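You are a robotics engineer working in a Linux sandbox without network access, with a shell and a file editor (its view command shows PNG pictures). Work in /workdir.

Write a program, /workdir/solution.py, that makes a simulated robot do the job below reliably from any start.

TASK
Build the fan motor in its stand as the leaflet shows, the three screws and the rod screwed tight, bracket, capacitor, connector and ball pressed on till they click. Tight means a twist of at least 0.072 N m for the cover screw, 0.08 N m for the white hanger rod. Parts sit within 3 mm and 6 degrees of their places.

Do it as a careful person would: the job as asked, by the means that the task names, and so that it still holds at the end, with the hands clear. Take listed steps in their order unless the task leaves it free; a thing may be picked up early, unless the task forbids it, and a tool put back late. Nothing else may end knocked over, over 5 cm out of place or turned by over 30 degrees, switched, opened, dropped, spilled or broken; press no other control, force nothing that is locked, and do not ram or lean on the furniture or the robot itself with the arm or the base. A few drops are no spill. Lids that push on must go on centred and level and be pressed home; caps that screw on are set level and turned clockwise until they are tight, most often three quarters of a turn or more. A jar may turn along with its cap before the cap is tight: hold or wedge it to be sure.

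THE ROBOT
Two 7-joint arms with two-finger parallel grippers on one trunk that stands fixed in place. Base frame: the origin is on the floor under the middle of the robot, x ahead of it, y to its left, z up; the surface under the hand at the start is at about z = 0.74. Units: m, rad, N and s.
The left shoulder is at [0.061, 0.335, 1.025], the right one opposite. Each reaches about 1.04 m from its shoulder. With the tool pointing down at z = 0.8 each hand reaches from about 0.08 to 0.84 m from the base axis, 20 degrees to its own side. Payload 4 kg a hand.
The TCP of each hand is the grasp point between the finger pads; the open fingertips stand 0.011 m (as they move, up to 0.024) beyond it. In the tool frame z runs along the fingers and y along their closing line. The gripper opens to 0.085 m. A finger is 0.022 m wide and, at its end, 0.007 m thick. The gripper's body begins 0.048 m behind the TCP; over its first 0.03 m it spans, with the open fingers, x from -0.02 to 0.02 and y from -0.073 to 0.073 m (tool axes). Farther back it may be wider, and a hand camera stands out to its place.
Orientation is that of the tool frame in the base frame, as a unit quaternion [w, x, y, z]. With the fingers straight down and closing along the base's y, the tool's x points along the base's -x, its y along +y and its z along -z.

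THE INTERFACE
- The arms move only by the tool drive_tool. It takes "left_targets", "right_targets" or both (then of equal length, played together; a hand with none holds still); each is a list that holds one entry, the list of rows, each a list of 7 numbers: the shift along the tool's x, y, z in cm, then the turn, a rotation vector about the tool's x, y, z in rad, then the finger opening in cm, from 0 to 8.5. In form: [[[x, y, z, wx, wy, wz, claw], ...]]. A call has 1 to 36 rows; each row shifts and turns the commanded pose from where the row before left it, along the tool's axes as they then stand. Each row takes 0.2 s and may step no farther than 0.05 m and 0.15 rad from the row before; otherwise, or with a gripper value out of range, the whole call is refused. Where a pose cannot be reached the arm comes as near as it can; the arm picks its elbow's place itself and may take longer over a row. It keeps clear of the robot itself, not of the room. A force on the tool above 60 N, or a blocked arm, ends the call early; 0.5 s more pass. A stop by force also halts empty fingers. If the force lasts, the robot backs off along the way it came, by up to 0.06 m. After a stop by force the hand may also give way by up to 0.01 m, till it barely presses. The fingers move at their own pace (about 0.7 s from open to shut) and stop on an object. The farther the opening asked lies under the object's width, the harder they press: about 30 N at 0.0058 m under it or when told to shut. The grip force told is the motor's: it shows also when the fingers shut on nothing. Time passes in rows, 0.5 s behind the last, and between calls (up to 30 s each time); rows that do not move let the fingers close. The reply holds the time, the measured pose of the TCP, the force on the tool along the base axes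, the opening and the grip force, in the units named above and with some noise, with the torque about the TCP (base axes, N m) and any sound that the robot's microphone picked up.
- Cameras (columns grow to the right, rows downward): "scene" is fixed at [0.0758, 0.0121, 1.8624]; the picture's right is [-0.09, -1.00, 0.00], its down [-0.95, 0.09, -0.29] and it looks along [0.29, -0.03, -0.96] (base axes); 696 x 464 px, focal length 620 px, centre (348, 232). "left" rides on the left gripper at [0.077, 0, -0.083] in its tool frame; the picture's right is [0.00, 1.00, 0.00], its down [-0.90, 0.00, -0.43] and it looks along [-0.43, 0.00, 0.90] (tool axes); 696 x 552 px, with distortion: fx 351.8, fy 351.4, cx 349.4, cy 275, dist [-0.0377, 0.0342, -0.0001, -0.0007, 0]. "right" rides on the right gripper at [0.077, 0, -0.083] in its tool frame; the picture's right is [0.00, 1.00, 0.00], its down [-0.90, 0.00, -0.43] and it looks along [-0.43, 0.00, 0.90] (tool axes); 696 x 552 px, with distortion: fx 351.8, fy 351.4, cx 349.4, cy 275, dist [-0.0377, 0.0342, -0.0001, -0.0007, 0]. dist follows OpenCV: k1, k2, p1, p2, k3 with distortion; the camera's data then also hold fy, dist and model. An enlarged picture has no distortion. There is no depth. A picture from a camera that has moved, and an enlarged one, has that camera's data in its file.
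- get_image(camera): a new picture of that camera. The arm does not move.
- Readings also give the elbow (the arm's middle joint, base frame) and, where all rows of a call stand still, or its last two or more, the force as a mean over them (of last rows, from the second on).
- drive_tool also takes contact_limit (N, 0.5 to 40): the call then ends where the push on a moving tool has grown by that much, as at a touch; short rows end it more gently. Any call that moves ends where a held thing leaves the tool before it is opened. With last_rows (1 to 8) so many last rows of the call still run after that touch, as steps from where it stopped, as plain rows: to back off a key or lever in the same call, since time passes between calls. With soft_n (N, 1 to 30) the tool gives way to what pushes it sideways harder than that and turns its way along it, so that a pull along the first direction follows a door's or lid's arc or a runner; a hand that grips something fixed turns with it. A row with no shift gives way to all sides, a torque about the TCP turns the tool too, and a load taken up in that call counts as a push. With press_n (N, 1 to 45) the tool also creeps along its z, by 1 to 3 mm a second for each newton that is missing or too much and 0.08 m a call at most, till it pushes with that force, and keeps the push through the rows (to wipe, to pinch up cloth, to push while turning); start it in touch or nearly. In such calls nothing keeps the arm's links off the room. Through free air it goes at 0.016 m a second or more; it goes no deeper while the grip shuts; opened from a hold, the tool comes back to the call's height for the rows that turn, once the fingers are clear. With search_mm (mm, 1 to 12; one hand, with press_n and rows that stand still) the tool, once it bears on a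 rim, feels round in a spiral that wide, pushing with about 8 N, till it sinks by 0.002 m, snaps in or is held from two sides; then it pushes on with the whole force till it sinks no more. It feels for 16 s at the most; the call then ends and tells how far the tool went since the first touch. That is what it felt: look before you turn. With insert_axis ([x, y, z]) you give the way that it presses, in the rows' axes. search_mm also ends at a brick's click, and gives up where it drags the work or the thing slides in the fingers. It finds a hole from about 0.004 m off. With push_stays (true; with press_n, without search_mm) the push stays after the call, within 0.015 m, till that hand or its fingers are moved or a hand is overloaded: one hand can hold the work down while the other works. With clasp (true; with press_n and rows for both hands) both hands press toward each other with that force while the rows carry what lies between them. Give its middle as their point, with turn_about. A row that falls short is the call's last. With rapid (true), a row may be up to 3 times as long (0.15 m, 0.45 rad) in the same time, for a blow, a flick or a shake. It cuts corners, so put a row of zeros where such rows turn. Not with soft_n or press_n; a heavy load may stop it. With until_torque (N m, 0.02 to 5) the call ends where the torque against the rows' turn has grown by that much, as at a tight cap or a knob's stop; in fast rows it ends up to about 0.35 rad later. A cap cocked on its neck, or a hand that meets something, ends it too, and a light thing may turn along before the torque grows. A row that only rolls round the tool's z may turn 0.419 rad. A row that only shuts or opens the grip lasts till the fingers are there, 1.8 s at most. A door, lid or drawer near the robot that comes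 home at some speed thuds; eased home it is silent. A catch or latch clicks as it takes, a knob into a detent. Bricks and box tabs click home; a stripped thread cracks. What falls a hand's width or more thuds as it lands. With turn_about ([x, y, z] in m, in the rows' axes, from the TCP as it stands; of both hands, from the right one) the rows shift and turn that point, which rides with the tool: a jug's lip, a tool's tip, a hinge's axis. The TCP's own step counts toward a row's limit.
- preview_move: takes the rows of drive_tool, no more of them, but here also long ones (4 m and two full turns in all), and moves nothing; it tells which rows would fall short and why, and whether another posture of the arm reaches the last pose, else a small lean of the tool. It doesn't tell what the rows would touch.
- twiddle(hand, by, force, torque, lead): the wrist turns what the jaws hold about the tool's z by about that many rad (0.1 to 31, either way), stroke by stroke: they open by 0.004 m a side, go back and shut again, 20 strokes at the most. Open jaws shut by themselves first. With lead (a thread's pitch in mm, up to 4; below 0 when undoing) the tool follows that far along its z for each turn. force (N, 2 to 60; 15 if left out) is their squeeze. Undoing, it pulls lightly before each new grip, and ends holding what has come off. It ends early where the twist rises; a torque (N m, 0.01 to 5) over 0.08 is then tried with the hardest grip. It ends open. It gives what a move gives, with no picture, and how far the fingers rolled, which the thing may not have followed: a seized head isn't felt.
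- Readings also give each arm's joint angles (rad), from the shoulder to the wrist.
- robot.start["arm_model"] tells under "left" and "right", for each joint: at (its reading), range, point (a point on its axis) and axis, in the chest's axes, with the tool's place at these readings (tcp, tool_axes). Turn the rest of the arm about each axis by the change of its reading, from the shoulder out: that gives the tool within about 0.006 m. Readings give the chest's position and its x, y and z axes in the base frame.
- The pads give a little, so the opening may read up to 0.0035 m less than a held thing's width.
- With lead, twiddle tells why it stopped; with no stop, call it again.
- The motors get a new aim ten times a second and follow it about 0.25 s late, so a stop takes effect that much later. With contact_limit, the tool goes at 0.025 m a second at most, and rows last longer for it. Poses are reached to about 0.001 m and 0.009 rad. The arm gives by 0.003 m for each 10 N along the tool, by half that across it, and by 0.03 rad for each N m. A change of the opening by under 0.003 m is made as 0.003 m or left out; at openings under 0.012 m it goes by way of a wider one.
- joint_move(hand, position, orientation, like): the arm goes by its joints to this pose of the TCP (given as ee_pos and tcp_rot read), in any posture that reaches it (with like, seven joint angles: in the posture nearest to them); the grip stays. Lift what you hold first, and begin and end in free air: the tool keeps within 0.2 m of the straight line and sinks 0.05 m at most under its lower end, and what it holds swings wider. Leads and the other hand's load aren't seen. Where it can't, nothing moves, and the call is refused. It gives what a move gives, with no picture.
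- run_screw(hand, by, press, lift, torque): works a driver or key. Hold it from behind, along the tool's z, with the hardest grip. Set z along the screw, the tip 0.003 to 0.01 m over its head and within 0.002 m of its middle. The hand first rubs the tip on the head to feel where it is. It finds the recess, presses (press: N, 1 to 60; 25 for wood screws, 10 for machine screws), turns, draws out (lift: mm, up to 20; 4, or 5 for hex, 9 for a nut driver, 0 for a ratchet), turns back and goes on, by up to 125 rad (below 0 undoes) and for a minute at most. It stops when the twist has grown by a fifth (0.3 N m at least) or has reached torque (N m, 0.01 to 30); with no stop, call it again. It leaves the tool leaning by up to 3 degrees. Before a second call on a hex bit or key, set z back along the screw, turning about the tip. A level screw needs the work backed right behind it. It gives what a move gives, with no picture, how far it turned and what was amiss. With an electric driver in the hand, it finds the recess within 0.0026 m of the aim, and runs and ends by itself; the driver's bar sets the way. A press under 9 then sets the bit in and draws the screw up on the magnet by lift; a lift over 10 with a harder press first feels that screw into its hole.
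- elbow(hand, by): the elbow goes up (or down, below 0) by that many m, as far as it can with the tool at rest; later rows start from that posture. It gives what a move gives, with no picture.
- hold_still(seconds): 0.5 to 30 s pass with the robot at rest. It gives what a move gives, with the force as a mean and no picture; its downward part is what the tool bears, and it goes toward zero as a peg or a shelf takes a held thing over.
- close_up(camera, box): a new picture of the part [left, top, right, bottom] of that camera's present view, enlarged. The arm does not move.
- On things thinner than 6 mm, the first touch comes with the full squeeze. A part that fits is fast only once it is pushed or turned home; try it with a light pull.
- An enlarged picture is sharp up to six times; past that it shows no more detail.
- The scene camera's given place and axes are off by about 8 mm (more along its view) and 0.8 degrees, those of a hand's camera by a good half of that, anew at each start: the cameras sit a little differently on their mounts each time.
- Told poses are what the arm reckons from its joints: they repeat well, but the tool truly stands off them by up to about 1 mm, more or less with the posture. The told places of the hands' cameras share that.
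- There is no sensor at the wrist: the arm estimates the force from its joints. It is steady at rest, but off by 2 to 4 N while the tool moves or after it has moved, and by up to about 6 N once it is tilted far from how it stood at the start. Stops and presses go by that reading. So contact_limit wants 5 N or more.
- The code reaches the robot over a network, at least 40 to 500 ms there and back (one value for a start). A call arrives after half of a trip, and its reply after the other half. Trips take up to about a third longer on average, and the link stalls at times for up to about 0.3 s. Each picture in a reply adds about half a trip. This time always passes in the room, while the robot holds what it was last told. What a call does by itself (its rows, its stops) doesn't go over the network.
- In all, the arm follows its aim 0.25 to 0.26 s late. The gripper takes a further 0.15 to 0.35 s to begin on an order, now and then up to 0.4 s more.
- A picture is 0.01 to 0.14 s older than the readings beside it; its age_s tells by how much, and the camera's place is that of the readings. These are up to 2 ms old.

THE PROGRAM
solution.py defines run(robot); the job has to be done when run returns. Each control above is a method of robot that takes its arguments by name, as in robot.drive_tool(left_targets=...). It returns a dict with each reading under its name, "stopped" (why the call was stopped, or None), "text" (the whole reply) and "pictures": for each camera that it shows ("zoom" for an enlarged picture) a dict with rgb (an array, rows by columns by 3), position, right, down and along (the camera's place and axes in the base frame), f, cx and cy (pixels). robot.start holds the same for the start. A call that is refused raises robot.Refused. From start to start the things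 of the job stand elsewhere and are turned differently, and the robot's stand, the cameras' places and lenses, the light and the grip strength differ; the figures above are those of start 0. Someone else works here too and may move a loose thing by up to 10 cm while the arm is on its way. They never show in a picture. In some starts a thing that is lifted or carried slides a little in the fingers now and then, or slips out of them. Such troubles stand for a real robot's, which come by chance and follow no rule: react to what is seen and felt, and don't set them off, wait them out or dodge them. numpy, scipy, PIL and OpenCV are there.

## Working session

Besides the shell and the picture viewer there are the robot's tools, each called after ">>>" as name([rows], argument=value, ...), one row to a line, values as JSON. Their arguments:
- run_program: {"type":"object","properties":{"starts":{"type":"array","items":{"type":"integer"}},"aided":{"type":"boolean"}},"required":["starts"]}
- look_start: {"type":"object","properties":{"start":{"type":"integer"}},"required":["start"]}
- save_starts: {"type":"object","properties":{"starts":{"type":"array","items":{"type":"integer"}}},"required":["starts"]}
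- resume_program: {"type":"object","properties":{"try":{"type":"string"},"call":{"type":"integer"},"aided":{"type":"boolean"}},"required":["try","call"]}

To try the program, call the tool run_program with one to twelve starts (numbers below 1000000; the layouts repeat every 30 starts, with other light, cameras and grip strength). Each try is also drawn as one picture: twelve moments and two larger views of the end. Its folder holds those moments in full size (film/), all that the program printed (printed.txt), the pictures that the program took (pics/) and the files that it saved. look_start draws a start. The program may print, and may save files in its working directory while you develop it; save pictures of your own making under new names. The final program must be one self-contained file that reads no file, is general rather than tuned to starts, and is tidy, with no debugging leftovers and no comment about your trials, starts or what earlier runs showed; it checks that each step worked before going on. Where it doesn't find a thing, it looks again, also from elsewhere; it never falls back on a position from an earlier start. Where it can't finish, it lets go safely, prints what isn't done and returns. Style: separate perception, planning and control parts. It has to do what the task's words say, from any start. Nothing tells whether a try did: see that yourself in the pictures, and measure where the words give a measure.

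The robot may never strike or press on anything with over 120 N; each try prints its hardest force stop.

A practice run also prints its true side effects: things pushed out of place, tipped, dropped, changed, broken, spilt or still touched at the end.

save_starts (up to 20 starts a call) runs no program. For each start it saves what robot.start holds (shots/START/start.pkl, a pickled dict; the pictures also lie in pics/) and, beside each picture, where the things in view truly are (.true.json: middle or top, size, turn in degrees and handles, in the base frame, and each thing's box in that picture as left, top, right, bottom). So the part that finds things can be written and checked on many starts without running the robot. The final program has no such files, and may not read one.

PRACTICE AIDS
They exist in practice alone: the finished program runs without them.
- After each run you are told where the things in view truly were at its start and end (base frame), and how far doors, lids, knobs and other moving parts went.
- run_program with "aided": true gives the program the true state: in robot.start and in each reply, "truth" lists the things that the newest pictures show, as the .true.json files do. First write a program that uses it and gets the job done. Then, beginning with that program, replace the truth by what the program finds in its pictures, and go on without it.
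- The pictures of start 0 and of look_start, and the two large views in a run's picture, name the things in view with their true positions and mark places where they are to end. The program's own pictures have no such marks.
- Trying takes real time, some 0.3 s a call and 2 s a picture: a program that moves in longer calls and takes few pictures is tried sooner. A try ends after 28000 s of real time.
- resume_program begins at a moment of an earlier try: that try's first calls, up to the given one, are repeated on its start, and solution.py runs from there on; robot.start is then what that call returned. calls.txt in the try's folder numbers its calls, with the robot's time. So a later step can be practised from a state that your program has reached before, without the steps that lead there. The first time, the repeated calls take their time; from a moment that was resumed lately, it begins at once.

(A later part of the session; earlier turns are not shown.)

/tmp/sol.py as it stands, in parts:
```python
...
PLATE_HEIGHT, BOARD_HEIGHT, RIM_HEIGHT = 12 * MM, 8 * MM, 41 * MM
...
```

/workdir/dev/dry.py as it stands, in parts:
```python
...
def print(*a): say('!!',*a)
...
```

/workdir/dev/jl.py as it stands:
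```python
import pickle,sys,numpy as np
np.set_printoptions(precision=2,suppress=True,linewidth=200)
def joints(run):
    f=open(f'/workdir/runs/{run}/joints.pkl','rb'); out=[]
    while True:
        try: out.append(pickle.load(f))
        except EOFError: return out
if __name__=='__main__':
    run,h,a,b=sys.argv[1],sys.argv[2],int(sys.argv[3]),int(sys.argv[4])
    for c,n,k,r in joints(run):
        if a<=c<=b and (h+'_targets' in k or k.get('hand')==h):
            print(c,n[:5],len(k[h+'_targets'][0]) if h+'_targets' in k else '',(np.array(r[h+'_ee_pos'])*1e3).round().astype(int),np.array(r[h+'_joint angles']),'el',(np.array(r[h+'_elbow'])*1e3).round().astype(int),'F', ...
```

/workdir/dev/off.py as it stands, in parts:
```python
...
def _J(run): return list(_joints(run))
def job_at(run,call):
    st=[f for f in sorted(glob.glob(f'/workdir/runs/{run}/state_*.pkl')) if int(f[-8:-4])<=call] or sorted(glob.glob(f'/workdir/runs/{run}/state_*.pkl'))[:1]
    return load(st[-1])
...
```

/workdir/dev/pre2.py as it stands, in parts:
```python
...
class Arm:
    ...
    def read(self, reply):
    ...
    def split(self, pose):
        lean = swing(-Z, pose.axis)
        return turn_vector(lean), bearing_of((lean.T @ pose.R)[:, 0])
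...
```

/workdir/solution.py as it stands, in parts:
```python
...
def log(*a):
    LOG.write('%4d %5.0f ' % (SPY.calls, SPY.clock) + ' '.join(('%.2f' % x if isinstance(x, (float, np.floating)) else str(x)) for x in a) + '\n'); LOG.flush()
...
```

>>> run_program(starts=[91,92,94,96,97,98,100,104,107,109,112,116], aided=true)

```text
start 91: the program ran to its end; ended at 2086 s after 986 calls; force stops 0; side effects: none; picture: runs/038_start91/film.png
truly, at the start (base frame, m): ball bearing middle [0.438, 0.313, 0.753], turned -90.0 degrees; rotor ring middle [0.503, 0.533, 0.755], turned -90.0 degrees; wound stator middle [0.653, 0.533, 0.802], turned -90.0 degrees; brass spacer middle [0.389, 0.513, 0.745], turned -25.0 degrees; ball bearing middle [0.438, 0.383, 0.753], turned -90.0 degrees; upper motor cover middle [0.617, 0.368, 0.766], turned -90.0 degrees; black collar middle [0.421, -0.185, 0.757], turned 21.0 degrees; white bell cover middle [0.663, -0.028, 0.783], turned -90.0 degrees; cover screw middle [0.458, -0.17, 0.752], turned -155.0 degrees; cover screw middle [0.43, 0.029, 0.751], turned -38.0 degrees; cover screw middle [0.446, -0.231, 0.752], turned -151.0 degrees; clip bracket middle [0.563, -0.018, 0.755], turned -90.0 degrees; black box capacitor middle [0.563, -0.098, 0.761], turned -90.0 degrees; blue connector middle [0.503, -0.251, 0.757], turned 15.0 degrees; white hanger rod middle [0.678, -0.133, 0.807], turned -90.0 degrees; black hanger ball middle [0.562, -0.222, 0.759], turned 50.0 degrees
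truly, at the end (base frame, m): ball bearing middle [0.567, 0.157, 0.763], turned -30.0 degrees; rotor ring middle [0.567, 0.156, 0.781], turned -49.0 degrees; wound stator middle [0.567, 0.157, 0.812], turned -50.0 degrees; brass spacer middle [0.567, 0.157, 0.798], turned 35.0 degrees; ball bearing middle [0.567, 0.157, 0.808], turned -48.0 degrees; upper motor cover middle [0.576, 0.157, 0.799], turned -90.0 degrees; black collar middle [0.567, 0.157, 0.823], turned 142.0 degrees; white bell cover middle [0.567, 0.157, 0.859], turned -90.0 degrees; cover screw middle [0.528, 0.224, 0.786], turned -6.0 degrees; cover screw middle [0.529, 0.089, 0.786], turned 67.0 degrees; cover screw middle [0.646, 0.157, 0.786], turned 24.0 degrees; clip bracket middle [0.567, 0.157, 0.839], turned -90.0 degrees; black box capacitor middle [0.567, 0.183, 0.848], turned 91.0 degrees; blue connector middle [0.567, 0.131, 0.844], turned -90.0 degrees; white hanger rod middle [0.567, 0.157, 0.905], turned -68.0 degrees; black hanger ball middle [0.567, 0.157, 0.958], turned -70.0 degrees
screw 2: the screw has moved
screw 2: the screw was not where it had been seen

start 92: the program ran to its end; ended at 2330 s after 1025 calls; force stops 0; side effects: none; picture: runs/038_start92/film.png
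truly, at the start (base frame, m): ball bearing middle [0.438, 0.263, 0.753], turned -90.0 degrees; rotor ring middle [0.503, 0.483, 0.755], turned -90.0 degrees; wound stator middle [0.733, 0.475, 0.796], turned 114.0 degrees; brass spacer middle [0.397, 0.471, 0.75], turned -136.0 degrees; ball bearing middle [0.438, 0.333, 0.753], turned -90.0 degrees; upper motor cover middle [0.617, 0.318, 0.766], turned -90.0 degrees; black collar middle [0.413, -0.073, 0.757], turned 139.0 degrees; white bell cover middle [0.663, -0.078, 0.783], turned -90.0 degrees; cover screw middle [0.551, -0.142, 0.752], turned 83.0 degrees; cover screw middle [0.422, -0.226, 0.752], turned -91.0 degrees; cover screw middle [0.443, -0.199, 0.752], turned -3.0 degrees; clip bracket middle [0.563, -0.068, 0.755], turned -90.0 degrees; black box capacitor middle [0.443, -0.252, 0.756], turned 84.0 degrees; blue connector middle [0.567, -0.3, 0.757], turned -88.0 degrees; white hanger rod middle [0.678, -0.183, 0.807], turned -90.0 degrees; black hanger ball middle [0.639, -0.287, 0.759], turned 11.0 degrees
truly, at the end (base frame, m): ball bearing middle [0.568, 0.108, 0.763], turned -32.0 degrees; rotor ring middle [0.569, 0.108, 0.781], turned -70.0 degrees; wound stator middle [0.568, 0.108, 0.812], turned 164.0 degrees; brass spacer middle [0.568, 0.108, 0.798], turned -81.0 degrees; ball bearing middle [0.568, 0.107, 0.808], turned -25.0 degrees; upper motor cover middle [0.578, 0.108, 0.799], turned -90.0 degrees; black collar middle [0.568, 0.108, 0.823], turned 146.0 degrees; white bell cover middle [0.568, 0.107, 0.859], turned -69.0 degrees; cover screw middle [0.529, 0.175, 0.786], turned 47.0 degrees; cover screw middle [0.529, 0.04, 0.786], turned 43.0 degrees; clip bracket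 middle [0.568, 0.108, 0.839], turned -89.0 degrees; white hanger rod middle [0.568, 0.108, 0.905], turned -109.0 degrees; black hanger ball middle [0.568, 0.108, 0.958], turned 32.0 degrees; yellow screwdriver middle [0.496, -0.152, 0.769], turned 90.0 degrees; motor parts board middle [0.563, 0.398, 0.75], turned -90.0 degrees; hanger parts board middle [0.563, -0.183, 0.752], turned -90.0 degrees
screw 1: the screw was not where it had been seen

start 94: the program ran to its end; ended at 2020 s after 955 calls; force stops 0; side effects: none; picture: runs/038_start94/film.png
truly, at the start (base frame, m): ball bearing middle [0.288, 0.163, 0.753], turned -90.0 degrees; rotor ring middle [0.353, 0.383, 0.755], turned -90.0 degrees; wound stator middle [0.617, 0.417, 0.792], turned -180.0 degrees; brass spacer middle [0.288, 0.298, 0.753], turned -90.0 degrees; ball bearing middle [0.288, 0.233, 0.753], turned -90.0 degrees; upper motor cover middle [0.467, 0.218, 0.766], turned -90.0 degrees; black collar middle [0.288, -0.283, 0.757], turned -90.0 degrees; white bell cover middle [0.513, -0.178, 0.783], turned -90.0 degrees; cover screw middle [0.305, -0.248, 0.752], turned 66.0 degrees; cover screw middle [0.288, -0.183, 0.758], turned -90.0 degrees; cover screw middle [0.288, -0.218, 0.758], turned -90.0 degrees; clip bracket middle [0.413, -0.168, 0.755], turned -90.0 degrees; black box capacitor middle [0.402, -0.257, 0.756], turned -118.0 degrees; blue connector middle [0.414, -0.412, 0.757], turned 113.0 degrees; white hanger rod middle [0.528, -0.283, 0.807], turned -90.0 degrees; black hanger ball middle [0.521, -0.352, 0.759], turned 60.0 degrees
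truly, at the end (base frame, m): ball bearing middle [0.419, 0.008, 0.763], turned -6.0 degrees; rotor ring middle [0.419, 0.007, 0.781], turned -31.0 degrees; wound stator middle [0.42, 0.008, 0.812], turned -139.0 degrees; brass spacer middle [0.42, 0.008, 0.798], turned 133.0 degrees; ball bearing middle [0.419, 0.008, 0.808], turned -3.0 degrees; upper motor cover middle [0.428, 0.008, 0.799], turned -90.0 degrees; black collar middle [0.419, 0.008, 0.823], turned -146.0 degrees; white bell cover middle [0.419, 0.008, 0.859], turned -150.0 degrees; cover screw middle [0.38, -0.06, 0.786], turned 104.0 degrees; cover screw middle [0.497, 0.008, 0.786], turned -48.0 degrees; cover screw middle [0.38, 0.075, 0.786], turned -161.0 degrees; clip bracket middle [0.42, 0.008, 0.839], turned -90.0 degrees; black box capacitor middle [0.419, 0.034, 0.848], turned -90.0 degrees; white hanger rod middle [0.42, 0.008, 0.905], turned -148.0 degrees; black hanger ball middle [0.42, 0.008, 0.958], turned 0.0 degrees; yellow screwdriver middle [0.346, -0.252, 0.768], turned 90.0 degrees

start 96: the program ran to its end; ended at 2159 s after 922 calls; force stops 0; side effects: none; picture: runs/038_start96/film.png
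truly, at the start (base frame, m): ball bearing middle [0.338, 0.113, 0.753], turned -90.0 degrees; rotor ring middle [0.403, 0.333, 0.755], turned -90.0 degrees; wound stator middle [0.553, 0.333, 0.802], turned -90.0 degrees; brass spacer middle [0.289, 0.379, 0.745], turned 70.0 degrees; ball bearing middle [0.338, 0.183, 0.753], turned -90.0 degrees; upper motor cover middle [0.517, 0.168, 0.766], turned -90.0 degrees; black collar middle [0.333, -0.415, 0.757], turned 94.0 degrees; white bell cover middle [0.563, -0.228, 0.783], turned -90.0 degrees; cover screw middle [0.338, -0.198, 0.758], turned -90.0 degrees; cover screw middle [0.371, -0.436, 0.752], turned -144.0 degrees; cover screw middle [0.342, -0.359, 0.752], turned -147.0 degrees; clip bracket middle [0.463, -0.218, 0.755], turned -90.0 degrees; black box capacitor middle [0.328, -0.307, 0.756], turned 4.0 degrees; blue connector middle [0.499, -0.398, 0.757], turned 32.0 degrees; white hanger rod middle [0.578, -0.333, 0.807], turned -90.0 degrees; black hanger ball middle [0.562, -0.419, 0.759], turned -110.0 degrees
truly, at the end (base frame, m): ball bearing middle [0.469, -0.044, 0.808], turned 16.0 degrees; rotor ring middle [0.469, -0.043, 0.781], turned -30.0 degrees; wound stator middle [0.469, -0.044, 0.812], turned -30.0 degrees; brass spacer middle [0.469, -0.044, 0.798], turned 131.0 degrees; ball bearing middle [0.469, -0.044, 0.763], turned -8.0 degrees; upper motor cover middle [0.478, -0.044, 0.799], turned -90.0 degrees; white bell cover middle [0.469, -0.044, 0.859], turned -150.0 degrees; cover screw middle [0.547, -0.044, 0.786], turned -16.0 degrees; cover screw middle [0.43, 0.024, 0.786], turned 118.0 degrees; cover screw middle [0.43, -0.111, 0.786], turned -34.0 degrees;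 clip bracket middle [0.469, -0.044, 0.839], turned -91.0 degrees; black box capacitor middle [0.47, -0.018, 0.848], turned -90.0 degrees; blue connector middle [0.469, -0.07, 0.844], turned 89.0 degrees; white hanger rod middle [0.469, -0.044, 0.905], turned -150.0 degrees; black hanger ball middle [0.469, -0.044, 0.958], turned -150.0 degrees; yellow screwdriver middle [0.396, -0.303, 0.768], turned 90.0 degrees
screw 3: the right hand was stopped: stopped in row 4 (right hand): the held thing left the tool; the commanded pose is now the measured one

start 97: the program ran to its end; ended at 2149 s after 962 calls; force stops 0; side effects: none; picture: runs/038_start97/film.png
truly, at the start (base frame, m): ball bearing middle [0.338, 0.313, 0.753], turned -90.0 degrees; rotor ring middle [0.403, 0.533, 0.755], turned -90.0 degrees; wound stator middle [0.637, 0.552, 0.796], turned 162.0 degrees; brass spacer middle [0.338, 0.448, 0.753], turned -90.0 degrees; ball bearing middle [0.296, 0.532, 0.751], turned 125.0 degrees; upper motor cover middle [0.517, 0.368, 0.766], turned -90.0 degrees; black collar middle [0.345, -0.166, 0.757], turned -69.0 degrees; white bell cover middle [0.563, -0.028, 0.783], turned -90.0 degrees; cover screw middle [0.338, 0.002, 0.758], turned -90.0 degrees; cover screw middle [0.475, -0.094, 0.752], turned -177.0 degrees; cover screw middle [0.337, -0.111, 0.752], turned -125.0 degrees; clip bracket middle [0.463, -0.018, 0.755], turned -90.0 degrees; black box capacitor middle [0.349, -0.224, 0.756], turned -6.0 degrees; blue connector middle [0.532, -0.256, 0.757], turned 29.0 degrees; white hanger rod middle [0.578, -0.133, 0.807], turned -90.0 degrees; black hanger ball middle [0.474, -0.258, 0.759], turned -93.0 degrees
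truly, at the end (base frame, m): ball bearing middle [0.468, 0.158, 0.763], turned -29.0 degrees; rotor ring middle [0.468, 0.158, 0.781], turned -87.0 degrees; wound stator middle [0.468, 0.159, 0.812], turned -157.0 degrees; brass spacer middle [0.468, 0.159, 0.798], turned -69.0 degrees; ball bearing middle [0.467, 0.158, 0.808], turned -179.0 degrees; upper motor cover middle [0.477, 0.158, 0.799], turned -90.0 degrees; white bell cover middle [0.468, 0.159, 0.859], turned -10.0 degrees; cover screw middle [0.546, 0.159, 0.786], turned 80.0 degrees; cover screw middle [0.429, 0.226, 0.786], turned 145.0 degrees; clip bracket middle [0.468, 0.159, 0.839], turned -90.0 degrees; white hanger rod middle [0.468, 0.159, 0.905], turned -149.0 degrees; black hanger ball middle [0.468, 0.159, 0.958], turned -172.0 degrees; yellow screwdriver middle [0.396, -0.102, 0.768], turned 90.0 degrees; motor parts board middle [0.463, 0.448, 0.75], turned -90.0 degrees; hanger parts board middle [0.463, -0.133, 0.752], turned -90.0 degrees

start 98: the program ran to its end; ended at 1949 s after 965 calls; force stops 0; side effects: none; picture: runs/038_start98/film.png
truly, at the start (base frame, m): ball bearing middle [0.288, 0.213, 0.753], turned -90.0 degrees; rotor ring middle [0.353, 0.433, 0.755], turned -90.0 degrees; wound stator middle [0.582, 0.463, 0.792], turned -88.0 degrees; brass spacer middle [0.288, 0.348, 0.753], turned -90.0 degrees; ball bearing middle [0.246, 0.469, 0.751], turned 159.0 degrees; upper motor cover middle [0.467, 0.268, 0.766], turned -90.0 degrees; black collar middle [0.297, -0.298, 0.757], turned -35.0 degrees; white bell cover middle [0.513, -0.128, 0.783], turned -90.0 degrees; cover screw middle [0.288, -0.098, 0.758], turned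 -90.0 degrees; cover screw middle [0.272, -0.258, 0.752], turned 138.0 degrees; cover screw middle [0.262, -0.198, 0.752], turned 125.0 degrees; clip bracket middle [0.413, -0.118, 0.755], turned -90.0 degrees; black box capacitor middle [0.413, -0.198, 0.761], turned -90.0 degrees; blue connector middle [0.464, -0.229, 0.757], turned 89.0 degrees; white hanger rod middle [0.528, -0.233, 0.807], turned -90.0 degrees; black hanger ball middle [0.358, -0.348, 0.759], turned -108.0 degrees
truly, at the end (base frame, m): ball bearing middle [0.418, 0.057, 0.763], turned 148.0 degrees; rotor ring middle [0.418, 0.056, 0.781], turned -30.0 degrees; wound stator middle [0.418, 0.057, 0.812], turned -48.0 degrees; brass spacer middle [0.418, 0.057, 0.798], turned -30.0 degrees; upper motor cover middle [0.427, 0.056, 0.799], turned -90.0 degrees; white bell cover middle [0.418, 0.057, 0.859], turned -173.0 degrees; cover screw middle [0.496, 0.057, 0.786], turned -41.0 degrees; cover screw middle [0.379, 0.124, 0.786], turned 134.0 degrees; clip bracket middle [0.418, 0.057, 0.839], turned -91.0 degrees; black box capacitor middle [0.418, 0.083, 0.848], turned 89.0 degrees; blue connector middle [0.418, 0.031, 0.844], turned 89.0 degrees; white hanger rod middle [0.418, 0.057, 0.905], turned -102.0 degrees; black hanger ball middle [0.418, 0.057, 0.958], turned -127.0 degrees; yellow screwdriver middle [0.346, -0.202, 0.768], turned 90.0 degrees; motor parts board middle [0.413, 0.348, 0.75], turned -90.0 degrees; hanger parts board middle [0.413, -0.233, 0.752], turned -90.0 degrees
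collar: the right hand was stopped: stopped in row 4 (right hand): the held thing left the tool; the commanded pose is now the measured one
bracket: the bracket has moved
rod: the rod has slipped from the fingers

start 100: the program ran to its end; ended at 2207 s after 960 calls; force stops 0; side effects: none; picture: runs/038_start100/film.png
truly, at the start (base frame, m): ball bearing middle [0.438, 0.263, 0.753], turned -90.0 degrees; rotor ring middle [0.503, 0.483, 0.755], turned -90.0 degrees; wound stator middle [0.709, 0.517, 0.8], turned -68.0 degrees; brass spacer middle [0.438, 0.398, 0.753], turned -90.0 degrees; ball bearing middle [0.438, 0.333, 0.753], turned -90.0 degrees; upper motor cover middle [0.617, 0.318, 0.766], turned -90.0 degrees; black collar middle [0.56, -0.046, 0.757], turned -159.0 degrees; white bell cover middle [0.663, -0.078, 0.783], turned -90.0 degrees; cover screw middle [0.438, -0.048, 0.758], turned -90.0 degrees; cover screw middle [0.439, -0.178, 0.752], turned 69.0 degrees; cover screw middle [0.426, -0.018, 0.752], turned -2.0 degrees; clip bracket middle [0.413, -0.241, 0.755], turned 13.0 degrees; black box capacitor middle [0.562, -0.135, 0.756], turned 99.0 degrees; blue connector middle [0.571, -0.254, 0.757], turned -141.0 degrees; white hanger rod middle [0.678, -0.183, 0.807], turned -90.0 degrees; black hanger ball middle [0.648, -0.278, 0.759], turned -72.0 degrees
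truly, at the end (base frame, m): ball bearing middle [0.568, 0.108, 0.763], turned -32.0 degrees; rotor ring middle [0.567, 0.108, 0.781], turned -68.0 degrees; wound stator middle [0.568, 0.108, 0.812], turned -27.0 degrees; brass spacer middle [0.568, 0.108, 0.798], turned -50.0 degrees; ball bearing middle [0.567, 0.108, 0.808], turned -25.0 degrees; upper motor cover middle [0.576, 0.108, 0.799], turned -90.0 degrees; black collar middle [0.567, 0.108, 0.823], turned -77.0 degrees; white bell cover middle [0.567, 0.108, 0.859], turned -70.0 degrees; cover screw middle [0.646, 0.108, 0.786], turned 79.0 degrees; cover screw middle [0.529, 0.041, 0.786], turned 54.0 degrees; black box capacitor middle [0.568, 0.134, 0.848], turned -89.0 degrees; white hanger rod middle [0.568, 0.108, 0.905], turned -108.0 degrees; black hanger ball middle [0.568, 0.108, 0.958], turned -53.0 degrees; yellow screwdriver middle [0.496, -0.152, 0.768], turned 90.0 degrees; motor parts board middle [0.563, 0.398, 0.75], turned -90.0 degrees
screw 2: the right hand was stopped: stopped in row 4 (right hand): the held thing left the tool; the commanded pose is now the measured one

start 104: the program ran to its end; ended at 2197 s after 949 calls; force stops 0; side effects: none; picture: runs/038_start104/film.png
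truly, at the start (base frame, m): ball bearing middle [0.388, 0.213, 0.753], turned -90.0 degrees; rotor ring middle [0.453, 0.433, 0.755], turned -90.0 degrees; wound stator middle [0.684, 0.458, 0.792], turned -57.0 degrees; brass spacer middle [0.364, 0.408, 0.753], turned 119.0 degrees; ball bearing middle [0.498, 0.53, 0.75], turned -103.0 degrees; upper motor cover middle [0.567, 0.268, 0.766], turned -90.0 degrees; black collar middle [0.369, -0.069, 0.757], turned 93.0 degrees; white bell cover middle [0.667, -0.331, 0.783], turned 71.0 degrees; cover screw middle [0.544, -0.134, 0.751], turned -15.0 degrees; cover screw middle [0.481, -0.209, 0.751], turned -167.0 degrees; cover screw middle [0.489, -0.112, 0.751], turned 164.0 degrees; clip bracket middle [0.394, -0.282, 0.755], turned 86.0 degrees; black box capacitor middle [0.546, -0.094, 0.756], turned 142.0 degrees; blue connector middle [0.575, -0.223, 0.757], turned 104.0 degrees; white hanger rod middle [0.628, -0.233, 0.807], turned -90.0 degrees; black hanger ball middle [0.53, -0.33, 0.759], turned 25.0 degrees
truly, at the end (base frame, m): ball bearing middle [0.519, 0.057, 0.763], turned -32.0 degrees; rotor ring middle [0.519, 0.057, 0.781], turned -70.0 degrees; wound stator middle [0.519, 0.057, 0.812], turned -18.0 degrees; brass spacer middle [0.519, 0.057, 0.798], turned 160.0 degrees; ball bearing middle [0.519, 0.057, 0.808], turned -110.0 degrees; upper motor cover middle [0.528, 0.057, 0.799], turned -90.0 degrees; white bell cover middle [0.519, 0.057, 0.859], turned 12.0 degrees; cover screw middle [0.48, 0.125, 0.786], turned 152.0 degrees; black box capacitor middle [0.519, 0.083, 0.848], turned 90.0 degrees; white hanger rod middle [0.519, 0.057, 0.905], turned -150.0 degrees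; black hanger ball middle [0.519, 0.057, 0.958], turned -37.0 degrees; yellow screwdriver middle [0.446, -0.202, 0.768], turned 90.0 degrees; motor parts board middle [0.513, 0.348, 0.75], turned -90.0 degrees; hanger parts board middle [0.513, -0.233, 0.752], turned -90.0 degrees

start 107: the program ran to its end; ended at 2256 s after 1064 calls; force stops 0; side effects: none; picture: runs/038_start107/film.png
truly, at the start (base frame, m): ball bearing middle [0.488, 0.263, 0.753], turned -90.0 degrees; rotor ring middle [0.553, 0.483, 0.755], turned -90.0 degrees; wound stator middle [0.703, 0.483, 0.802], turned -90.0 degrees; brass spacer middle [0.686, 0.582, 0.745], turned 133.0 degrees; ball bearing middle [0.488, 0.333, 0.753], turned -90.0 degrees; upper motor cover middle [0.667, 0.318, 0.766], turned -90.0 degrees; black collar middle [0.486, -0.23, 0.757], turned -147.0 degrees; white bell cover middle [0.713, -0.078, 0.783], turned -90.0 degrees; cover screw middle [0.469, -0.151, 0.752], turned -169.0 degrees; cover screw middle [0.524, -0.029, 0.751], turned 79.0 degrees; cover screw middle [0.485, -0.016, 0.751], turned 48.0 degrees; clip bracket middle [0.613, -0.068, 0.755], turned -90.0 degrees; black box capacitor middle [0.613, -0.148, 0.761], turned -90.0 degrees; blue connector middle [0.739, -0.297, 0.757], turned -7.0 degrees; white hanger rod middle [0.728, -0.183, 0.807], turned -90.0 degrees; black hanger ball middle [0.7, -0.238, 0.759], turned 103.0 degrees
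truly, at the end (base frame, m): ball bearing middle [0.619, 0.108, 0.763], turned -32.0 degrees; rotor ring middle [0.619, 0.108, 0.781], turned -68.0 degrees; wound stator middle [0.619, 0.108, 0.812], turned -49.0 degrees; brass spacer middle [0.619, 0.108, 0.798], turned 93.0 degrees; ball bearing middle [0.618, 0.108, 0.808], turned -27.0 degrees; upper motor cover middle [0.628, 0.108, 0.799], turned -90.0 degrees; white bell cover middle [0.619, 0.108, 0.859], turned -67.0 degrees; cover screw middle [0.58, 0.04, 0.786], turned -35.0 degrees; cover screw middle [0.696, 0.108, 0.786], turned 35.0 degrees; cover screw middle [0.579, 0.175, 0.786], turned -5.0 degrees; clip bracket middle [0.619, 0.108, 0.839], turned -90.0 degrees; white hanger rod middle [0.619, 0.108, 0.905], turned -107.0 degrees; black hanger ball middle [0.619, 0.108, 0.958], turned 66.0 degrees; yellow screwdriver middle [0.538, -0.169, 0.768], turned 93.0 degrees
screw 2: the right hand was stopped: stopped in row 1 (right hand): the held thing left the tool; the commanded pose is now the measured one
screw 3: the screw has moved
screw 3: the screw has slipped from the fingers

start 109: the program ran to its end; ended at 2331 s after 1163 calls; force stops 0; side effects: none; picture: runs/038_start109/film.png
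truly, at the start (base frame, m): ball bearing middle [0.438, 0.263, 0.753], turned -90.0 degrees; rotor ring middle [0.503, 0.483, 0.755], turned -90.0 degrees; wound stator middle [0.738, 0.481, 0.796], turned 95.0 degrees; brass spacer middle [0.396, 0.467, 0.75], turned 126.0 degrees; ball bearing middle [0.438, 0.333, 0.753], turned -90.0 degrees; upper motor cover middle [0.617, 0.318, 0.766], turned -90.0 degrees; black collar middle [0.476, -0.287, 0.757], turned -3.0 degrees; white bell cover middle [0.663, -0.078, 0.783], turned -90.0 degrees; cover screw middle [0.456, -0.244, 0.751], turned -133.0 degrees; cover screw middle [0.431, -0.241, 0.751], turned -121.0 degrees; cover screw middle [0.479, -0.022, 0.751], turned 151.0 degrees; clip bracket middle [0.563, -0.068, 0.755], turned -90.0 degrees; black box capacitor middle [0.563, -0.148, 0.761], turned -90.0 degrees; blue connector middle [0.617, -0.163, 0.757], turned 50.0 degrees; white hanger rod middle [0.678, -0.183, 0.807], turned -90.0 degrees; black hanger ball middle [0.588, -0.243, 0.759], turned 100.0 degrees
truly, at the end (base frame, m): ball bearing middle [0.568, 0.108, 0.763], turned -34.0 degrees; rotor ring middle [0.568, 0.108, 0.781], turned -72.0 degrees; wound stator middle [0.569, 0.108, 0.812], turned 113.0 degrees; brass spacer middle [0.569, 0.108, 0.798], turned 160.0 degrees; ball bearing middle [0.568, 0.108, 0.808], turned -22.0 degrees; upper motor cover middle [0.578, 0.108, 0.799], turned -90.0 degrees; black collar middle [0.568, 0.108, 0.823], turned -125.0 degrees; white bell cover middle [0.568, 0.108, 0.859], turned -69.0 degrees; cover screw middle [0.529, 0.04, 0.786], turned 144.0 degrees; cover screw middle [0.529, 0.176, 0.786], turned 29.0 degrees; cover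 screw middle [0.646, 0.108, 0.786], turned 7.0 degrees; clip bracket middle [0.569, 0.108, 0.839], turned -90.0 degrees; black box capacitor middle [0.568, 0.134, 0.848], turned 91.0 degrees; blue connector middle [0.569, 0.082, 0.844], turned 90.0 degrees; white hanger rod middle [0.569, 0.108, 0.905], turned -108.0 degrees; black hanger ball middle [0.569, 0.108, 0.958], turned -18.0 degrees
upper bearing: the bearing has moved
upper bearing: the bearing was not where it had been seen
upper bearing: the left hand was stopped: stopped in row 5 (left hand): the held thing left the tool; the commanded pose is now the measured one
upper cover: the left hand was stopped: stopped in row 5 (left hand): the held thing left the tool; the commanded pose is now the measured one
screw 3: the right hand was stopped: stopped in row 4 (right hand): the held thing left the tool; the commanded pose is now the measured one
screw 3: the right hand was stopped: stopped in row 4 (right hand): the held thing left the tool; the commanded pose is now the measured one
screw 3: the right hand was stopped: stopped in row 4 (right hand): the held thing left the tool; the commanded pose is now the measured one
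screw 3: the right hand was stopped: stopped in row 4 (right hand): the held thing left the tool; the commanded pose is now the measured one
collar: the right hand was stopped: stopped in row 4 (right hand): the held thing left the tool; the commanded pose is now the measured one
bracket: the left hand was stopped: stopped in row 5 (left hand): the held thing left the tool; the commanded pose is now the measured one

start 112: the program ran to its end; ended at 2148 s after 1027 calls; force stops 0; side effects: none; picture: runs/038_start112/film.png
truly, at the start (base frame, m): ball bearing middle [0.438, 0.163, 0.753], turned -90.0 degrees; rotor ring middle [0.503, 0.383, 0.755], turned -90.0 degrees; wound stator middle [0.653, 0.383, 0.802], turned -90.0 degrees; brass spacer middle [0.58, 0.482, 0.745], turned -93.0 degrees; ball bearing middle [0.409, 0.397, 0.753], turned 180.0 degrees; upper motor cover middle [0.617, 0.218, 0.766], turned -90.0 degrees; black collar middle [0.423, -0.333, 0.757], turned 56.0 degrees; white bell cover middle [0.663, -0.178, 0.783], turned -90.0 degrees; cover screw middle [0.424, -0.286, 0.752], turned -68.0 degrees; cover screw middle [0.448, -0.286, 0.752], turned -79.0 degrees; cover screw middle [0.579, -0.259, 0.752], turned 48.0 degrees; clip bracket middle [0.563, -0.168, 0.755], turned -90.0 degrees; black box capacitor middle [0.443, -0.252, 0.756], turned 71.0 degrees; blue connector middle [0.645, -0.388, 0.757], turned 30.0 degrees; white hanger rod middle [0.678, -0.283, 0.807], turned -90.0 degrees; black hanger ball middle [0.58, -0.402, 0.759], turned 83.0 degrees
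truly, at the end (base frame, m): ball bearing middle [0.569, 0.007, 0.763], turned -6.0 degrees; rotor ring middle [0.569, 0.007, 0.781], turned -30.0 degrees; wound stator middle [0.569, 0.007, 0.812], turned -29.0 degrees; brass spacer middle [0.569, 0.007, 0.798], turned -130.0 degrees; ball bearing middle [0.569, 0.007, 0.808], turned -139.0 degrees; upper motor cover middle [0.578, 0.007, 0.799], turned -90.0 degrees; white bell cover middle [0.569, 0.007, 0.859], turned -108.0 degrees; cover screw middle [0.53, 0.074, 0.786], turned 117.0 degrees; cover screw middle [0.647, 0.007, 0.786], turned 19.0 degrees; clip bracket middle [0.569, 0.007, 0.839], turned -90.0 degrees; black box capacitor middle [0.569, 0.033, 0.848], turned -90.0 degrees; white hanger rod middle [0.569, 0.007, 0.905], turned -148.0 degrees; black hanger ball middle [0.569, 0.007, 0.958], turned 44.0 degrees; yellow screwdriver middle [0.496, -0.252, 0.768], turned 90.0 degrees; motor parts board middle [0.563, 0.299, 0.75], turned -90.0 degrees
upper cover: the upper cover has moved
bracket: the right hand was stopped: stopped in row 5 (right hand): the held thing left the tool; the commanded pose is now the measured one
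bell: the right hand was stopped: stopped in row 5 (right hand): the held thing left the tool; the commanded pose is now the measured one

start 116: the program ran to its end; ended at 2054 s after 994 calls; force stops 0; side effects: none; picture: runs/038_start116/film.png
truly, at the start (base frame, m): ball bearing middle [0.288, 0.313, 0.753], turned -90.0 degrees; rotor ring middle [0.353, 0.533, 0.755], turned -90.0 degrees; wound stator middle [0.586, 0.534, 0.792], turned 11.0 degrees; brass spacer middle [0.288, 0.448, 0.753], turned -90.0 degrees; ball bearing middle [0.288, 0.383, 0.753], turned -90.0 degrees; upper motor cover middle [0.467, 0.368, 0.766], turned -90.0 degrees; black collar middle [0.272, -0.121, 0.757], turned -141.0 degrees; white bell cover middle [0.513, -0.028, 0.783], turned -90.0 degrees; cover screw middle [0.267, -0.198, 0.752], turned 34.0 degrees; cover screw middle [0.308, -0.174, 0.752], turned 70.0 degrees; cover screw middle [0.288, -0.068, 0.758], turned -90.0 degrees; clip bracket middle [0.413, -0.018, 0.755], turned -90.0 degrees; black box capacitor middle [0.322, -0.236, 0.756], turned 112.0 degrees; blue connector middle [0.409, -0.137, 0.757], turned -61.0 degrees; white hanger rod middle [0.528, -0.133, 0.807], turned -90.0 degrees; black hanger ball middle [0.51, -0.24, 0.759], turned 100.0 degrees
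truly, at the end (base frame, m): ball bearing middle [0.417, 0.157, 0.808], turned -23.0 degrees; rotor ring middle [0.418, 0.157, 0.781], turned -89.0 degrees; wound stator middle [0.417, 0.157, 0.812], turned 51.0 degrees; brass spacer middle [0.418, 0.157, 0.798], turned -69.0 degrees; ball bearing middle [0.417, 0.157, 0.763], turned -48.0 degrees; upper motor cover middle [0.426, 0.157, 0.799], turned -90.0 degrees; black collar middle [0.417, 0.157, 0.823], turned 125.0 degrees; white bell cover middle [0.418, 0.157, 0.859], turned 10.0 degrees; cover screw middle [0.378, 0.089, 0.786], turned 104.0 degrees; cover screw middle [0.495, 0.156, 0.786], turned -38.0 degrees; clip bracket middle [0.417, 0.157, 0.839], turned -91.0 degrees; blue connector middle [0.417, 0.131, 0.844], turned -91.0 degrees; white hanger rod middle [0.417, 0.157, 0.905], turned -170.0 degrees; black hanger ball middle [0.417, 0.157, 0.958], turned 40.0 degrees; yellow screwdriver middle [0.346, -0.103, 0.768], turned 90.0 degrees; motor parts board middle [0.413, 0.448, 0.75], turned -90.0 degrees
lower bearing: the bearing has moved
upper bearing: the bearing was not where it had been seen
screw 3: the right hand was stopped: stopped in row 4 (right hand): the held thing left the tool; the commanded pose is now the measured one
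```

```bash
cd /workdir; grep -n "PRINT" runs/038_start10[79]/log.txt | cut -c1-110; python3 - <<'EOF'
import glob,re
for f in sorted(glob.glob('/workdir/runs/03[678]_*/log.txt')):
    L=open(f).read().splitlines()
    for i,l in enumerate(L):
        if ' grasp ' in l and 'examined' in L[i-1] and ' screw ' in L[i-1] and ('tilt 81' in L[i-1]):
            blk=L[i+1:i+6]; out='?'; sank=''
            for b in blk:
                if 'sank' in b: sank=b.split('left')[-1].strip()[:32]
                if 'picked' in b: out='ok '+b.split('opening')[1][:6]; break
                if 'PRINT' in b: out=b.split('PRINT')[1][:75]; break
                if 'examined' in b: break
            if out!='?' and (not out.startswith('ok') or f[14:17]=='038'): print(f[14:26],l[:4],l[11:].replace('in footing','').replace('grasp','')[:62],'|',sank[:6],'|',out.replace('the ','').replace('hand was stopped: stopped',''))
EOF
```

```text
runs/038_start107/log.txt:126: 404   832 PRINT screw 2: the right hand was stopped: stopped in row 1 (right ha
runs/038_start107/log.txt:190: 571  1194 PRINT screw 3: the screw has moved 
runs/038_start107/log.txt:203: 603  1246 PRINT screw 3: the screw has slipped from the fingers 
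runs/038_start109/log.txt:64: 214   400 PRINT upper bearing: the bearing has moved 
runs/038_start109/log.txt:66: 226   416 PRINT upper bearing: the bearing was not where it had been seen 
runs/038_start109/log.txt:73: 239   436 PRINT upper bearing: the left hand was stopped: stopped in row 5 (left
runs/038_start109/log.txt:95: 295   519 PRINT upper cover: the left hand was stopped: stopped in row 5 (left h
runs/038_start109/log.txt:195: 582  1154 PRINT screw 3: the right hand was stopped: stopped in row 4 (right ha
runs/038_start109/log.txt:203: 604  1185 PRINT screw 3: the right hand was stopped: stopped in row 4 (right ha
runs/038_start109/log.txt:219: 646  1251 PRINT screw 3: the right hand was stopped: stopped in row 4 (right ha
runs/038_start109/log.txt:227: 667  1277 PRINT screw 3: the right hand was stopped: stopped in row 4 (right ha
runs/038_start109/log.txt:280: 818  1606 PRINT collar: the right hand was stopped: stopped in row 4 (right han
runs/038_start109/log.txt:305: 882  1718 PRINT bracket: the left hand was stopped: stopped in row 5 (left hand
036_start35/  576  shift right  (18.5 0.0 26.2) lean 10 tilt 10 roll -70 open 22 | -0.10  |  screw 3: fingers missed screw 
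036_start35/  591  shift right  (2.8 2.8 24.7) lean 0 tilt 0 roll -18 open 32.10 | 1.00 a |  screw 3: fingers missed screw 
036_start41/  385  pass right  (-13.0 0.0 24.6) lean 0 tilt 0 roll -14 open 13.0 | 2.10 a |  screw 2: right  in row 4 (right hand): he
036_start46/  360  pass right  (-13.0 0.0 24.6) lean 0 tilt 0 roll -26 open 19.0 | 2.00 a |  screw 2: right  in row 4 (right hand): he
036_start53/  480  shift right  (-13.0 0.0 24.6) lean 0 tilt 0 roll 84 open 19.0 | 1.80 a |  screw 3: right  in row 4 (right hand): he
037_start56/  410  pass left  (-13.0 0.0 24.6) lean 0 tilt 0 roll -81 open 19.00 | 1.80 a |  screw 2: left  in row 4 (left hand): held
037_start56/  445  pass left  (-13.0 0.0 24.6) lean 0 tilt 0 roll 98 open 19.00 | 2.10 a |  screw 2: left  in row 4 (left hand): held
037_start58/  558  pass right  (-13.0 0.0 24.6) lean 0 tilt 0 roll 40 open 19.00 | 2.00 a |  screw 3: right  in row 5 (right hand): he
037_start62/  388  shift right  (15.0 -0.0 24.7) lean 0 tilt 0 roll 74 open 22.8 | 10.50  |  screw 2: fingers met something at screw 
037_start62/  401  shift right  (15.0 0.0 24.7) lean 0 tilt 0 roll 74 open 22.80 | 9.30 a |  screw 2: fingers met something at screw 
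038_start100  377  pass right  (-13.0 0.0 24.6) lean 0 tilt 0 roll 43 open 19.00 | 2.10 a |  screw 2: right  in row 4 (right hand): he
038_start100  398  pass right  (-13.0 0.0 24.6) lean 0 tilt 0 roll 52 open 19.00 | 2.30 a | ok  4.00 
038_start100  501  pass right  (-13.0 -0.0 24.6) lean 0 tilt 0 roll -43 open 9.5 | 3.20 a | ok  4.00 
038_start104  274  pass right  (-13.0 0.0 24.6) lean 0 tilt 0 roll 17 open 19.00 | 2.20 a | ok  3.80 
038_start104  381  shift right  (15.0 0.0 26.5) lean 0 tilt 0 roll -61 open 22.8 | -0.70  | ok  9.00 
038_start104  401  pass right  (-13.0 0.0 24.6) lean 0 tilt 0 roll 29 open 19.00 | 2.10 a | ok  3.80 
038_start104  506  shift right  (8.0 0.0 24.7) lean 0 tilt 0 roll 22 open 22.80 | 1.70 a | ok  9.00 
038_start104  526  pass right  (-13.0 0.0 24.6) lean 0 tilt 0 roll -20 open 19.0 | 2.10 a | ok  3.80 
038_start107  287  pass right  (-13.0 0.0 24.6) lean 0 tilt 0 roll 45 open 19.00 | 2.00 a | ok  4.20 
038_start107  393  pass right  (-13.0 -0.0 24.6) lean 0 tilt 0 roll -16 open 19. | 1.90 a | ok  4.20 
038_start107  418  shift right  (0.0 -8.0 24.7) lean 0 tilt 0 roll 56 open 34.00 | 0.90 a | ok  20.10
038_start107  438  pass right  (-13.0 0.0 24.6) lean 0 tilt 0 roll 88 open 19.00 | 2.00 a | ok  4.20 
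038_start107  567  shift left  (-2.0 3.5 24.7) lean 0 tilt 0 roll -52 open 34.10 |  |  screw 3: screw has moved 
038_start107  595  shift right  (0.0 0.0 24.7) lean 0 tilt 0 roll 57 open 34.10 | 0.80 a |  screw 3: screw has slipped from fingers 
038_start107  618  shift right  (-0.0 0.0 24.7) lean 0 tilt 0 roll 70 open 32.10 | 1.20 a | ok  8.70 
038_start107  639  pass right  (-13.0 0.0 24.6) lean 0 tilt 0 roll 122 open 19.0 | 1.80 a | ok  3.40 
038_start109  344  pass right  (-13.0 0.0 24.6) lean 0 tilt 0 roll -6 open 19.00 | 2.10 a | ok  4.00 
038_start109  450  shift right  (15.0 0.0 24.7) lean 0 tilt 0 roll -78 open 22.8 | 1.50 a | ok  8.80 
038_start109  470  pass right  (-13.0 0.0 24.6) lean 0 tilt 0 roll -1 open 19.00 | 2.10 a | ok  4.00 
038_start109  574  pass right  (-13.0 -0.0 24.6) lean 0 tilt 0 roll -25 open 19. | 2.20 a |  screw 3: right  in row 4 (right hand): he
038_start109  596  pass right  (-13.0 0.0 24.6) lean 0 tilt 0 roll -24 open 19.0 | 2.00 a |  screw 3: right  in row 4 (right hand): he
038_start109  618  shift right  (-13.0 0.0 24.6) lean 0 tilt 0 roll -23 open 19. | 1.90 a | ok  4.00 
038_start109  639  pass right  (-13.0 0.0 24.6) lean 0 tilt 0 roll -0 open 19.00 | 2.00 a |  screw 3: right  in row 4 (right hand): he
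038_start109  660  pass right  (-13.0 -0.0 24.6) lean 0 tilt 0 roll 0 open 19.00 | 2.10 a |  screw 3: right  in row 4 (right hand): he
038_start109  681  pass right  (-13.0 -0.0 24.6) lean 0 tilt 0 roll -8 open 19.0 | 2.10 a | ok  3.60 
038_start112  283  pass right  (-13.0 0.0 24.6) lean 0 tilt 0 roll 39 open 19.00 | 2.00 a | ok  4.00 
038_start112  388  pass right  (-13.0 0.0 24.6) lean 0 tilt 0 roll -70 open 13.0 | 2.40 a | ok  4.00 
038_start112  491  shift right  (0.0 0.0 24.8) lean 0 tilt 0 roll 67 open 19.30 | 2.10 a | ok  8.80 
038_start112  512  pass right  (-13.0 0.0 24.6) lean 0 tilt 0 roll 60 open 19.00 | 2.30 a | ok  4.00 
038_start116  389  pass left  (-13.0 0.0 24.6) lean 0 tilt 0 roll -81 open 19.00 | 2.00 a | ok  4.10 
038_start116  497  shift right  (2.0 -3.5 24.7) lean 0 tilt 0 roll -27 open 34.1 | 1.00 a | ok  20.40
038_start116  518  pass right  (-13.0 -0.0 24.6) lean 0 tilt 0 roll 77 open 19.0 | 2.20 a |  screw 3: right  in row 4 (right hand): he
038_start116  540  pass right  (-13.0 0.0 24.6) lean 0 tilt 0 roll 82 open 19.00 | 2.20 a | ok  4.10 
038_start91/  280  pass right  (-13.0 0.0 24.6) lean 0 tilt 0 roll 14 open 19.00 | 1.90 a | ok  3.90 
038_start91/  395  pass right  (-13.0 -0.0 24.6) lean 0 tilt 0 roll 5 open 19.00 |  |  screw 2: screw has moved 
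038_start91/  418  shift right  (15.0 0.0 24.7) lean 0 tilt 0 roll 56 open 22.80 | 1.50 a | ok  8.70 
038_start91/  439  pass right  (-13.0 0.0 24.6) lean 0 tilt 0 roll -8 open 19.00 | 2.00 a | ok  3.90 
038_start91/  552  shift left  (15.0 0.0 24.7) lean 0 tilt 0 roll 4 open 22.80 | 1.80 a | ok  8.70 
038_start91/  570  pass left  (-13.0 0.0 24.6) lean 0 tilt 0 roll 2 open 19.00 | 2.20 a | ok  3.90 
038_start92/  291  pass right  (-13.0 -0.0 24.6) lean 0 tilt 0 roll -23 open 19. | 2.00 a | ok  4.00 
038_start92/  398  shift right  (-4.0 6.9 24.7) lean 0 tilt 0 roll -5 open 34.10 | 0.90 a | ok  3.60 
038_start92/  418  pass right  (-13.0 0.0 24.6) lean 0 tilt 0 roll 13 open 19.00 | 1.90 a | ok  4.00 
038_start92/  522  shift right  (15.0 -0.0 24.7) lean 0 tilt 0 roll 74 open 22.8 | 1.60 a | ok  8.80 
038_start92/  542  pass right  (-13.0 0.0 24.6) lean 0 tilt 0 roll -61 open 19.0 | 1.80 a | ok  4.00 
038_start94/  489  shift left  (8.0 0.0 26.5) lean 0 tilt 0 roll -48 open 22.80 | -0.10  | ok  8.80 
038_start94/  510  pass left  (-13.0 0.0 24.6) lean 0 tilt 0 roll -13 open 19.00 | 1.70 a | ok  4.00 
038_start96/  361  pass right  (-13.0 0.0 24.6) lean 0 tilt 0 roll 60 open 19.00 | 2.00 a | ok  3.60 
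038_start96/  465  pass right  (-13.0 0.0 24.6) lean 0 tilt 0 roll 40 open 19.00 | 1.90 a |  screw 3: right  in row 4 (right hand): he
038_start96/  487  pass right  (-13.0 0.0 24.6) lean 0 tilt 0 roll 56 open 19.00 | 1.80 a | ok  4.00 
038_start97/  401  pass right  (-13.0 -0.0 24.6) lean 0 tilt 0 roll -30 open 19. | 2.00 a | ok  3.80 
038_start97/  527  pass right  (-13.0 0.0 24.6) lean 0 tilt 0 roll 19 open 19.00 | 1.90 a | ok  3.80 
038_start98/  381  pass left  (-13.0 -0.0 24.6) lean 0 tilt 0 roll 29 open 19.00 | 2.30 a | ok  4.00 
038_start98/  497  pass left  (-13.0 0.0 24.6) lean 0 tilt 0 roll 12 open 19.00 | 2.40 a | ok  4.00 
```

```bash
cd /workdir; cat > /tmp/t9.py <<'EOF'
exec(open('/workdir/dev/off.py').read())
rows=[]
for f in sorted(glob.glob('/workdir/runs/03[2678]_*/log.txt')):
    run=f.split('/')[-2]; L=open(f).read().splitlines(); J=None
    for i,l in enumerate(L):
        if ' grasp ' in l and '(-13.0' in l and ' screw ' in L[i-1]:
            h=l.split()[4]; blk=L[i+1:i+6]; s=[b for b in blk if 'sank' in b]
            e=[b for b in blk if 'picked' in b or 'PRINT' in b]
            if not s or not e or 'moved' in e[0]: continue
            J=J or {c:(n,k,r) for c,n,k,r in _J(run)}; c=int(s[0][:4]); job=job_at(run,c); hand=job.hands[h=='right']
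            cs=[x for x in range(c-1,c+3) if x in J and J[x][0]=='drive_tool' and np.array(J[x][1][h+'_targets'])[0,0,6]==0]
            r0,r1=J[cs[0]-1][2],J[cs[0]][2]; top=job.scene.bench+BOARD_HEIGHT
            z=lambda r:(r[h+'_ee_pos'][2]+hand.bias[2]-top-.024)*1e3
            rows.append(('picked' in e[0],run[4:],h[0],c,'z %.1f->%.1f'%(z(r0),z(r1)),'open %.1f'%(r1[h+'_opening']*1e3),'F',np.round(r0[h+'_force'][2],1),np.round(r1[h+'_force'],1),'g',r1[h+'_gripper_force'],L[i-1].split('truth')[1][:18]))
rows.sort(key=lambda r:r[0])
for r in rows[:40]: print(*r)
print(len(rows),sum(r[0] for r in rows))
EOF
python3 /tmp/t9.py
```

```text
False start39 r 421 z -0.4->-0.3 open 4.0 F 4.9 [-0.4 -1.5  5. ] g 36.5  d(0.6 -0.7 0.6) t
False start39 r 442 z -0.2->-0.2 open 4.0 F 4.9 [-0.5 -1.6  5. ] g 36.6  d(0.6 -0.4 0.6) t
False start40 r 406 z 0.0->0.0 open 3.9 F 3.5 [ 0.4 -0.9  5. ] g 28.5  d(-0.6 -3.2 1.0) 
False start40 r 428 z -0.2->-0.1 open 3.9 F 5.4 [-0.6 -0.9  4.8] g 28.8  d(-0.4 -3.4 1.0) 
False start40 r 449 z -0.2->-0.3 open 3.9 F 5.9 [-1.3 -1.4  5.6] g 28.8  d(0.0 -3.0 1.0) t
False start40 l 479 z 1.3->4.2 open 0.0 F -1.2 [ 0.  -1.1  1. ] g 25.1  d(0.1 -2.4 1.0) t
False start41 r 390 z -0.3->-0.5 open 4.0 F 5.0 [ 0.1 -0.3  5. ] g 6.0  d(-1.0 -1.0 0.7) 
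False start46 r 365 z -0.4->-0.4 open 3.9 F 5.8 [ 0.3 -0.6  9.5] g 33.9  d(0.7 2.6 0.8) t8
False start53 r 485 z -0.6->-0.5 open 3.9 F 6.1 [-0.6  0.5  6.2] g 32.9  d(0.3 -0.2 0.8) t
False start56 l 416 z -0.6->0.0 open 4.0 F 4.5 [0.2 3.5 6.9] g 34.7  d(-0.4 -1.1 0.7) 
False start56 l 450 z -0.3->0.5 open 4.0 F 5.1 [0.8 2.5 6. ] g 34.2  d(-1.2 -1.9 0.7) 
False start58 r 563 z -0.4->-0.5 open 4.0 F 4.9 [-0.6  0.6  6. ] g 22.9  d(-1.0 -0.6 0.8) 
False start100 r 382 z -0.3->-0.3 open 4.0 F 5.5 [-1.4  0.6  5. ] g 26.9  d(-0.5 -0.5 0.8) 
False start109 r 580 z -0.2->0.2 open 4.0 F 4.9 [-2.2  0.4  6.8] g 33.8  d(1.3 0.6 0.2) t8
False start109 r 602 z -0.4->-0.1 open 4.0 F 6.6 [-0.9  0.6  6.1] g 34.1  d(1.5 0.7 0.2) t8
False start109 r 644 z -0.4->-0.4 open 4.0 F 6.0 [-1.3  0.2  7. ] g 7.2  d(1.2 1.2 0.2) t8
False start109 r 665 z -0.3->0.2 open 4.0 F 6.1 [-2.4  0.1  6.7] g 33.4  d(1.8 0.9 0.2) t8
False start116 r 523 z -0.2->-0.2 open 4.1 F 6.1 [ 0.2 -1.1  9.3] g 26.4  d(0.2 -1.6 0.8) t
False start96 r 471 z -0.5->-0.5 open 4.0 F 7.8 [0.3 1.1 6.5] g 28.0  d(1.9 -0.1 1.3) t
True start33 r 500 z -0.1->-0.2 open 4.1 F 5.0 [0.6 0.7 4.3] g 25.1  d(0.5 0.4 0.7) t8
True start34 l 538 z -0.1->0.2 open 3.9 F 1.8 [ 0.4 -1.7  1.9] g 31.9  d(-0.3 0.5 0.7) t
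True start36 r 367 z -0.4->-0.7 open 3.5 F 4.1 [-0.2  0.6  4.1] g 39.3  d(-0.4 -0.1 0.7) 
True start36 r 492 z -0.6->-0.5 open 3.5 F 4.8 [ 0.1 -0.2  4.8] g 40.0  d(0.1 -0.5 0.7) t
True start37 r 379 z -0.1->-0.1 open 4.0 F 4.3 [-3.   0.9  4.5] g 26.2  d(1.1 0.4 0.4) t8
True start37 r 485 z 0.0->-0.1 open 4.0 F 6.3 [-1.3  0.1  7.9] g 12.4  d(0.1 -0.1 0.4) t
True start39 r 481 z -0.4->-0.4 open 3.5 F 5.1 [-0.6 -1.3  6.5] g 36.6  d(0.4 -0.4 0.6) t
True start39 r 622 z -0.5->-0.5 open 4.0 F 5.1 [-2.5  0.6  7.3] g 36.1  d(1.1 -0.6 0.6) t
True start40 r 517 z -0.2->-0.4 open 3.9 F 6.9 [-2.8 -1.4  8.7] g 15.0  d(-0.0 -2.7 1.0) 
True start40 r 621 z -0.2->-0.3 open 3.9 F 4.8 [-0.6 -0.3  5. ] g 28.6  d(-0.4 -1.8 1.0) 
True start44 r 323 z -0.3->-0.5 open 3.9 F 4.2 [ 1.6 -0.1  4.1] g 34.9  d(-0.6 -1.5 0.4) 
True start47 r 287 z -0.4->-0.4 open 4.1 F 4.3 [0.7 0.6 3.5] g 27.2  d(1.3 -0.4 0.0) t
True start47 r 392 z -0.4->-0.5 open 4.1 F 3.6 [ 1.8 -1.   4.6] g 26.8  d(1.6 0.1 -0.0) t
True start47 r 497 z -0.4->-0.4 open 3.6 F 3.2 [4.6 0.  2.8] g 26.6  d(0.7 0.2 0.0) t7
True start47 r 517 z -0.4->-0.5 open 4.1 F 4.1 [ 1.1 -0.3  5.3] g 27.1  d(0.6 0.7 -0.0) t
True start49 r 312 z -0.2->-0.2 open 4.0 F 4.7 [-2.1  0.9  3.8] g 33.9  d(0.8 1.0 0.2) t8
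True start49 r 440 z -0.3->-0.4 open 4.0 F 3.4 [-1.1  0.7  2.9] g 34.1  d(-0.2 1.3 0.2) t
True start49 r 564 z -0.2->-0.2 open 3.6 F 5.4 [-1.4 -1.4  4.5] g 34.2  d(0.9 0.3 0.2) t8
True start52 r 297 z -0.4->-0.3 open 3.9 F 5.5 [-0.8  2.3  5.7] g 32.9  d(-1.4 -1.3 -0.2)
True start52 r 405 z -0.3->-0.5 open 3.9 F 3.7 [-0.9  0.3  3. ] g 32.4  d(-1.1 -0.4 0.8) 
True start52 r 534 z -0.4->-0.4 open 3.6 F 4.0 [-2.2 -1.7  3.7] g 32.5  d(-1.5 0.3 0.8) t
123 104
```

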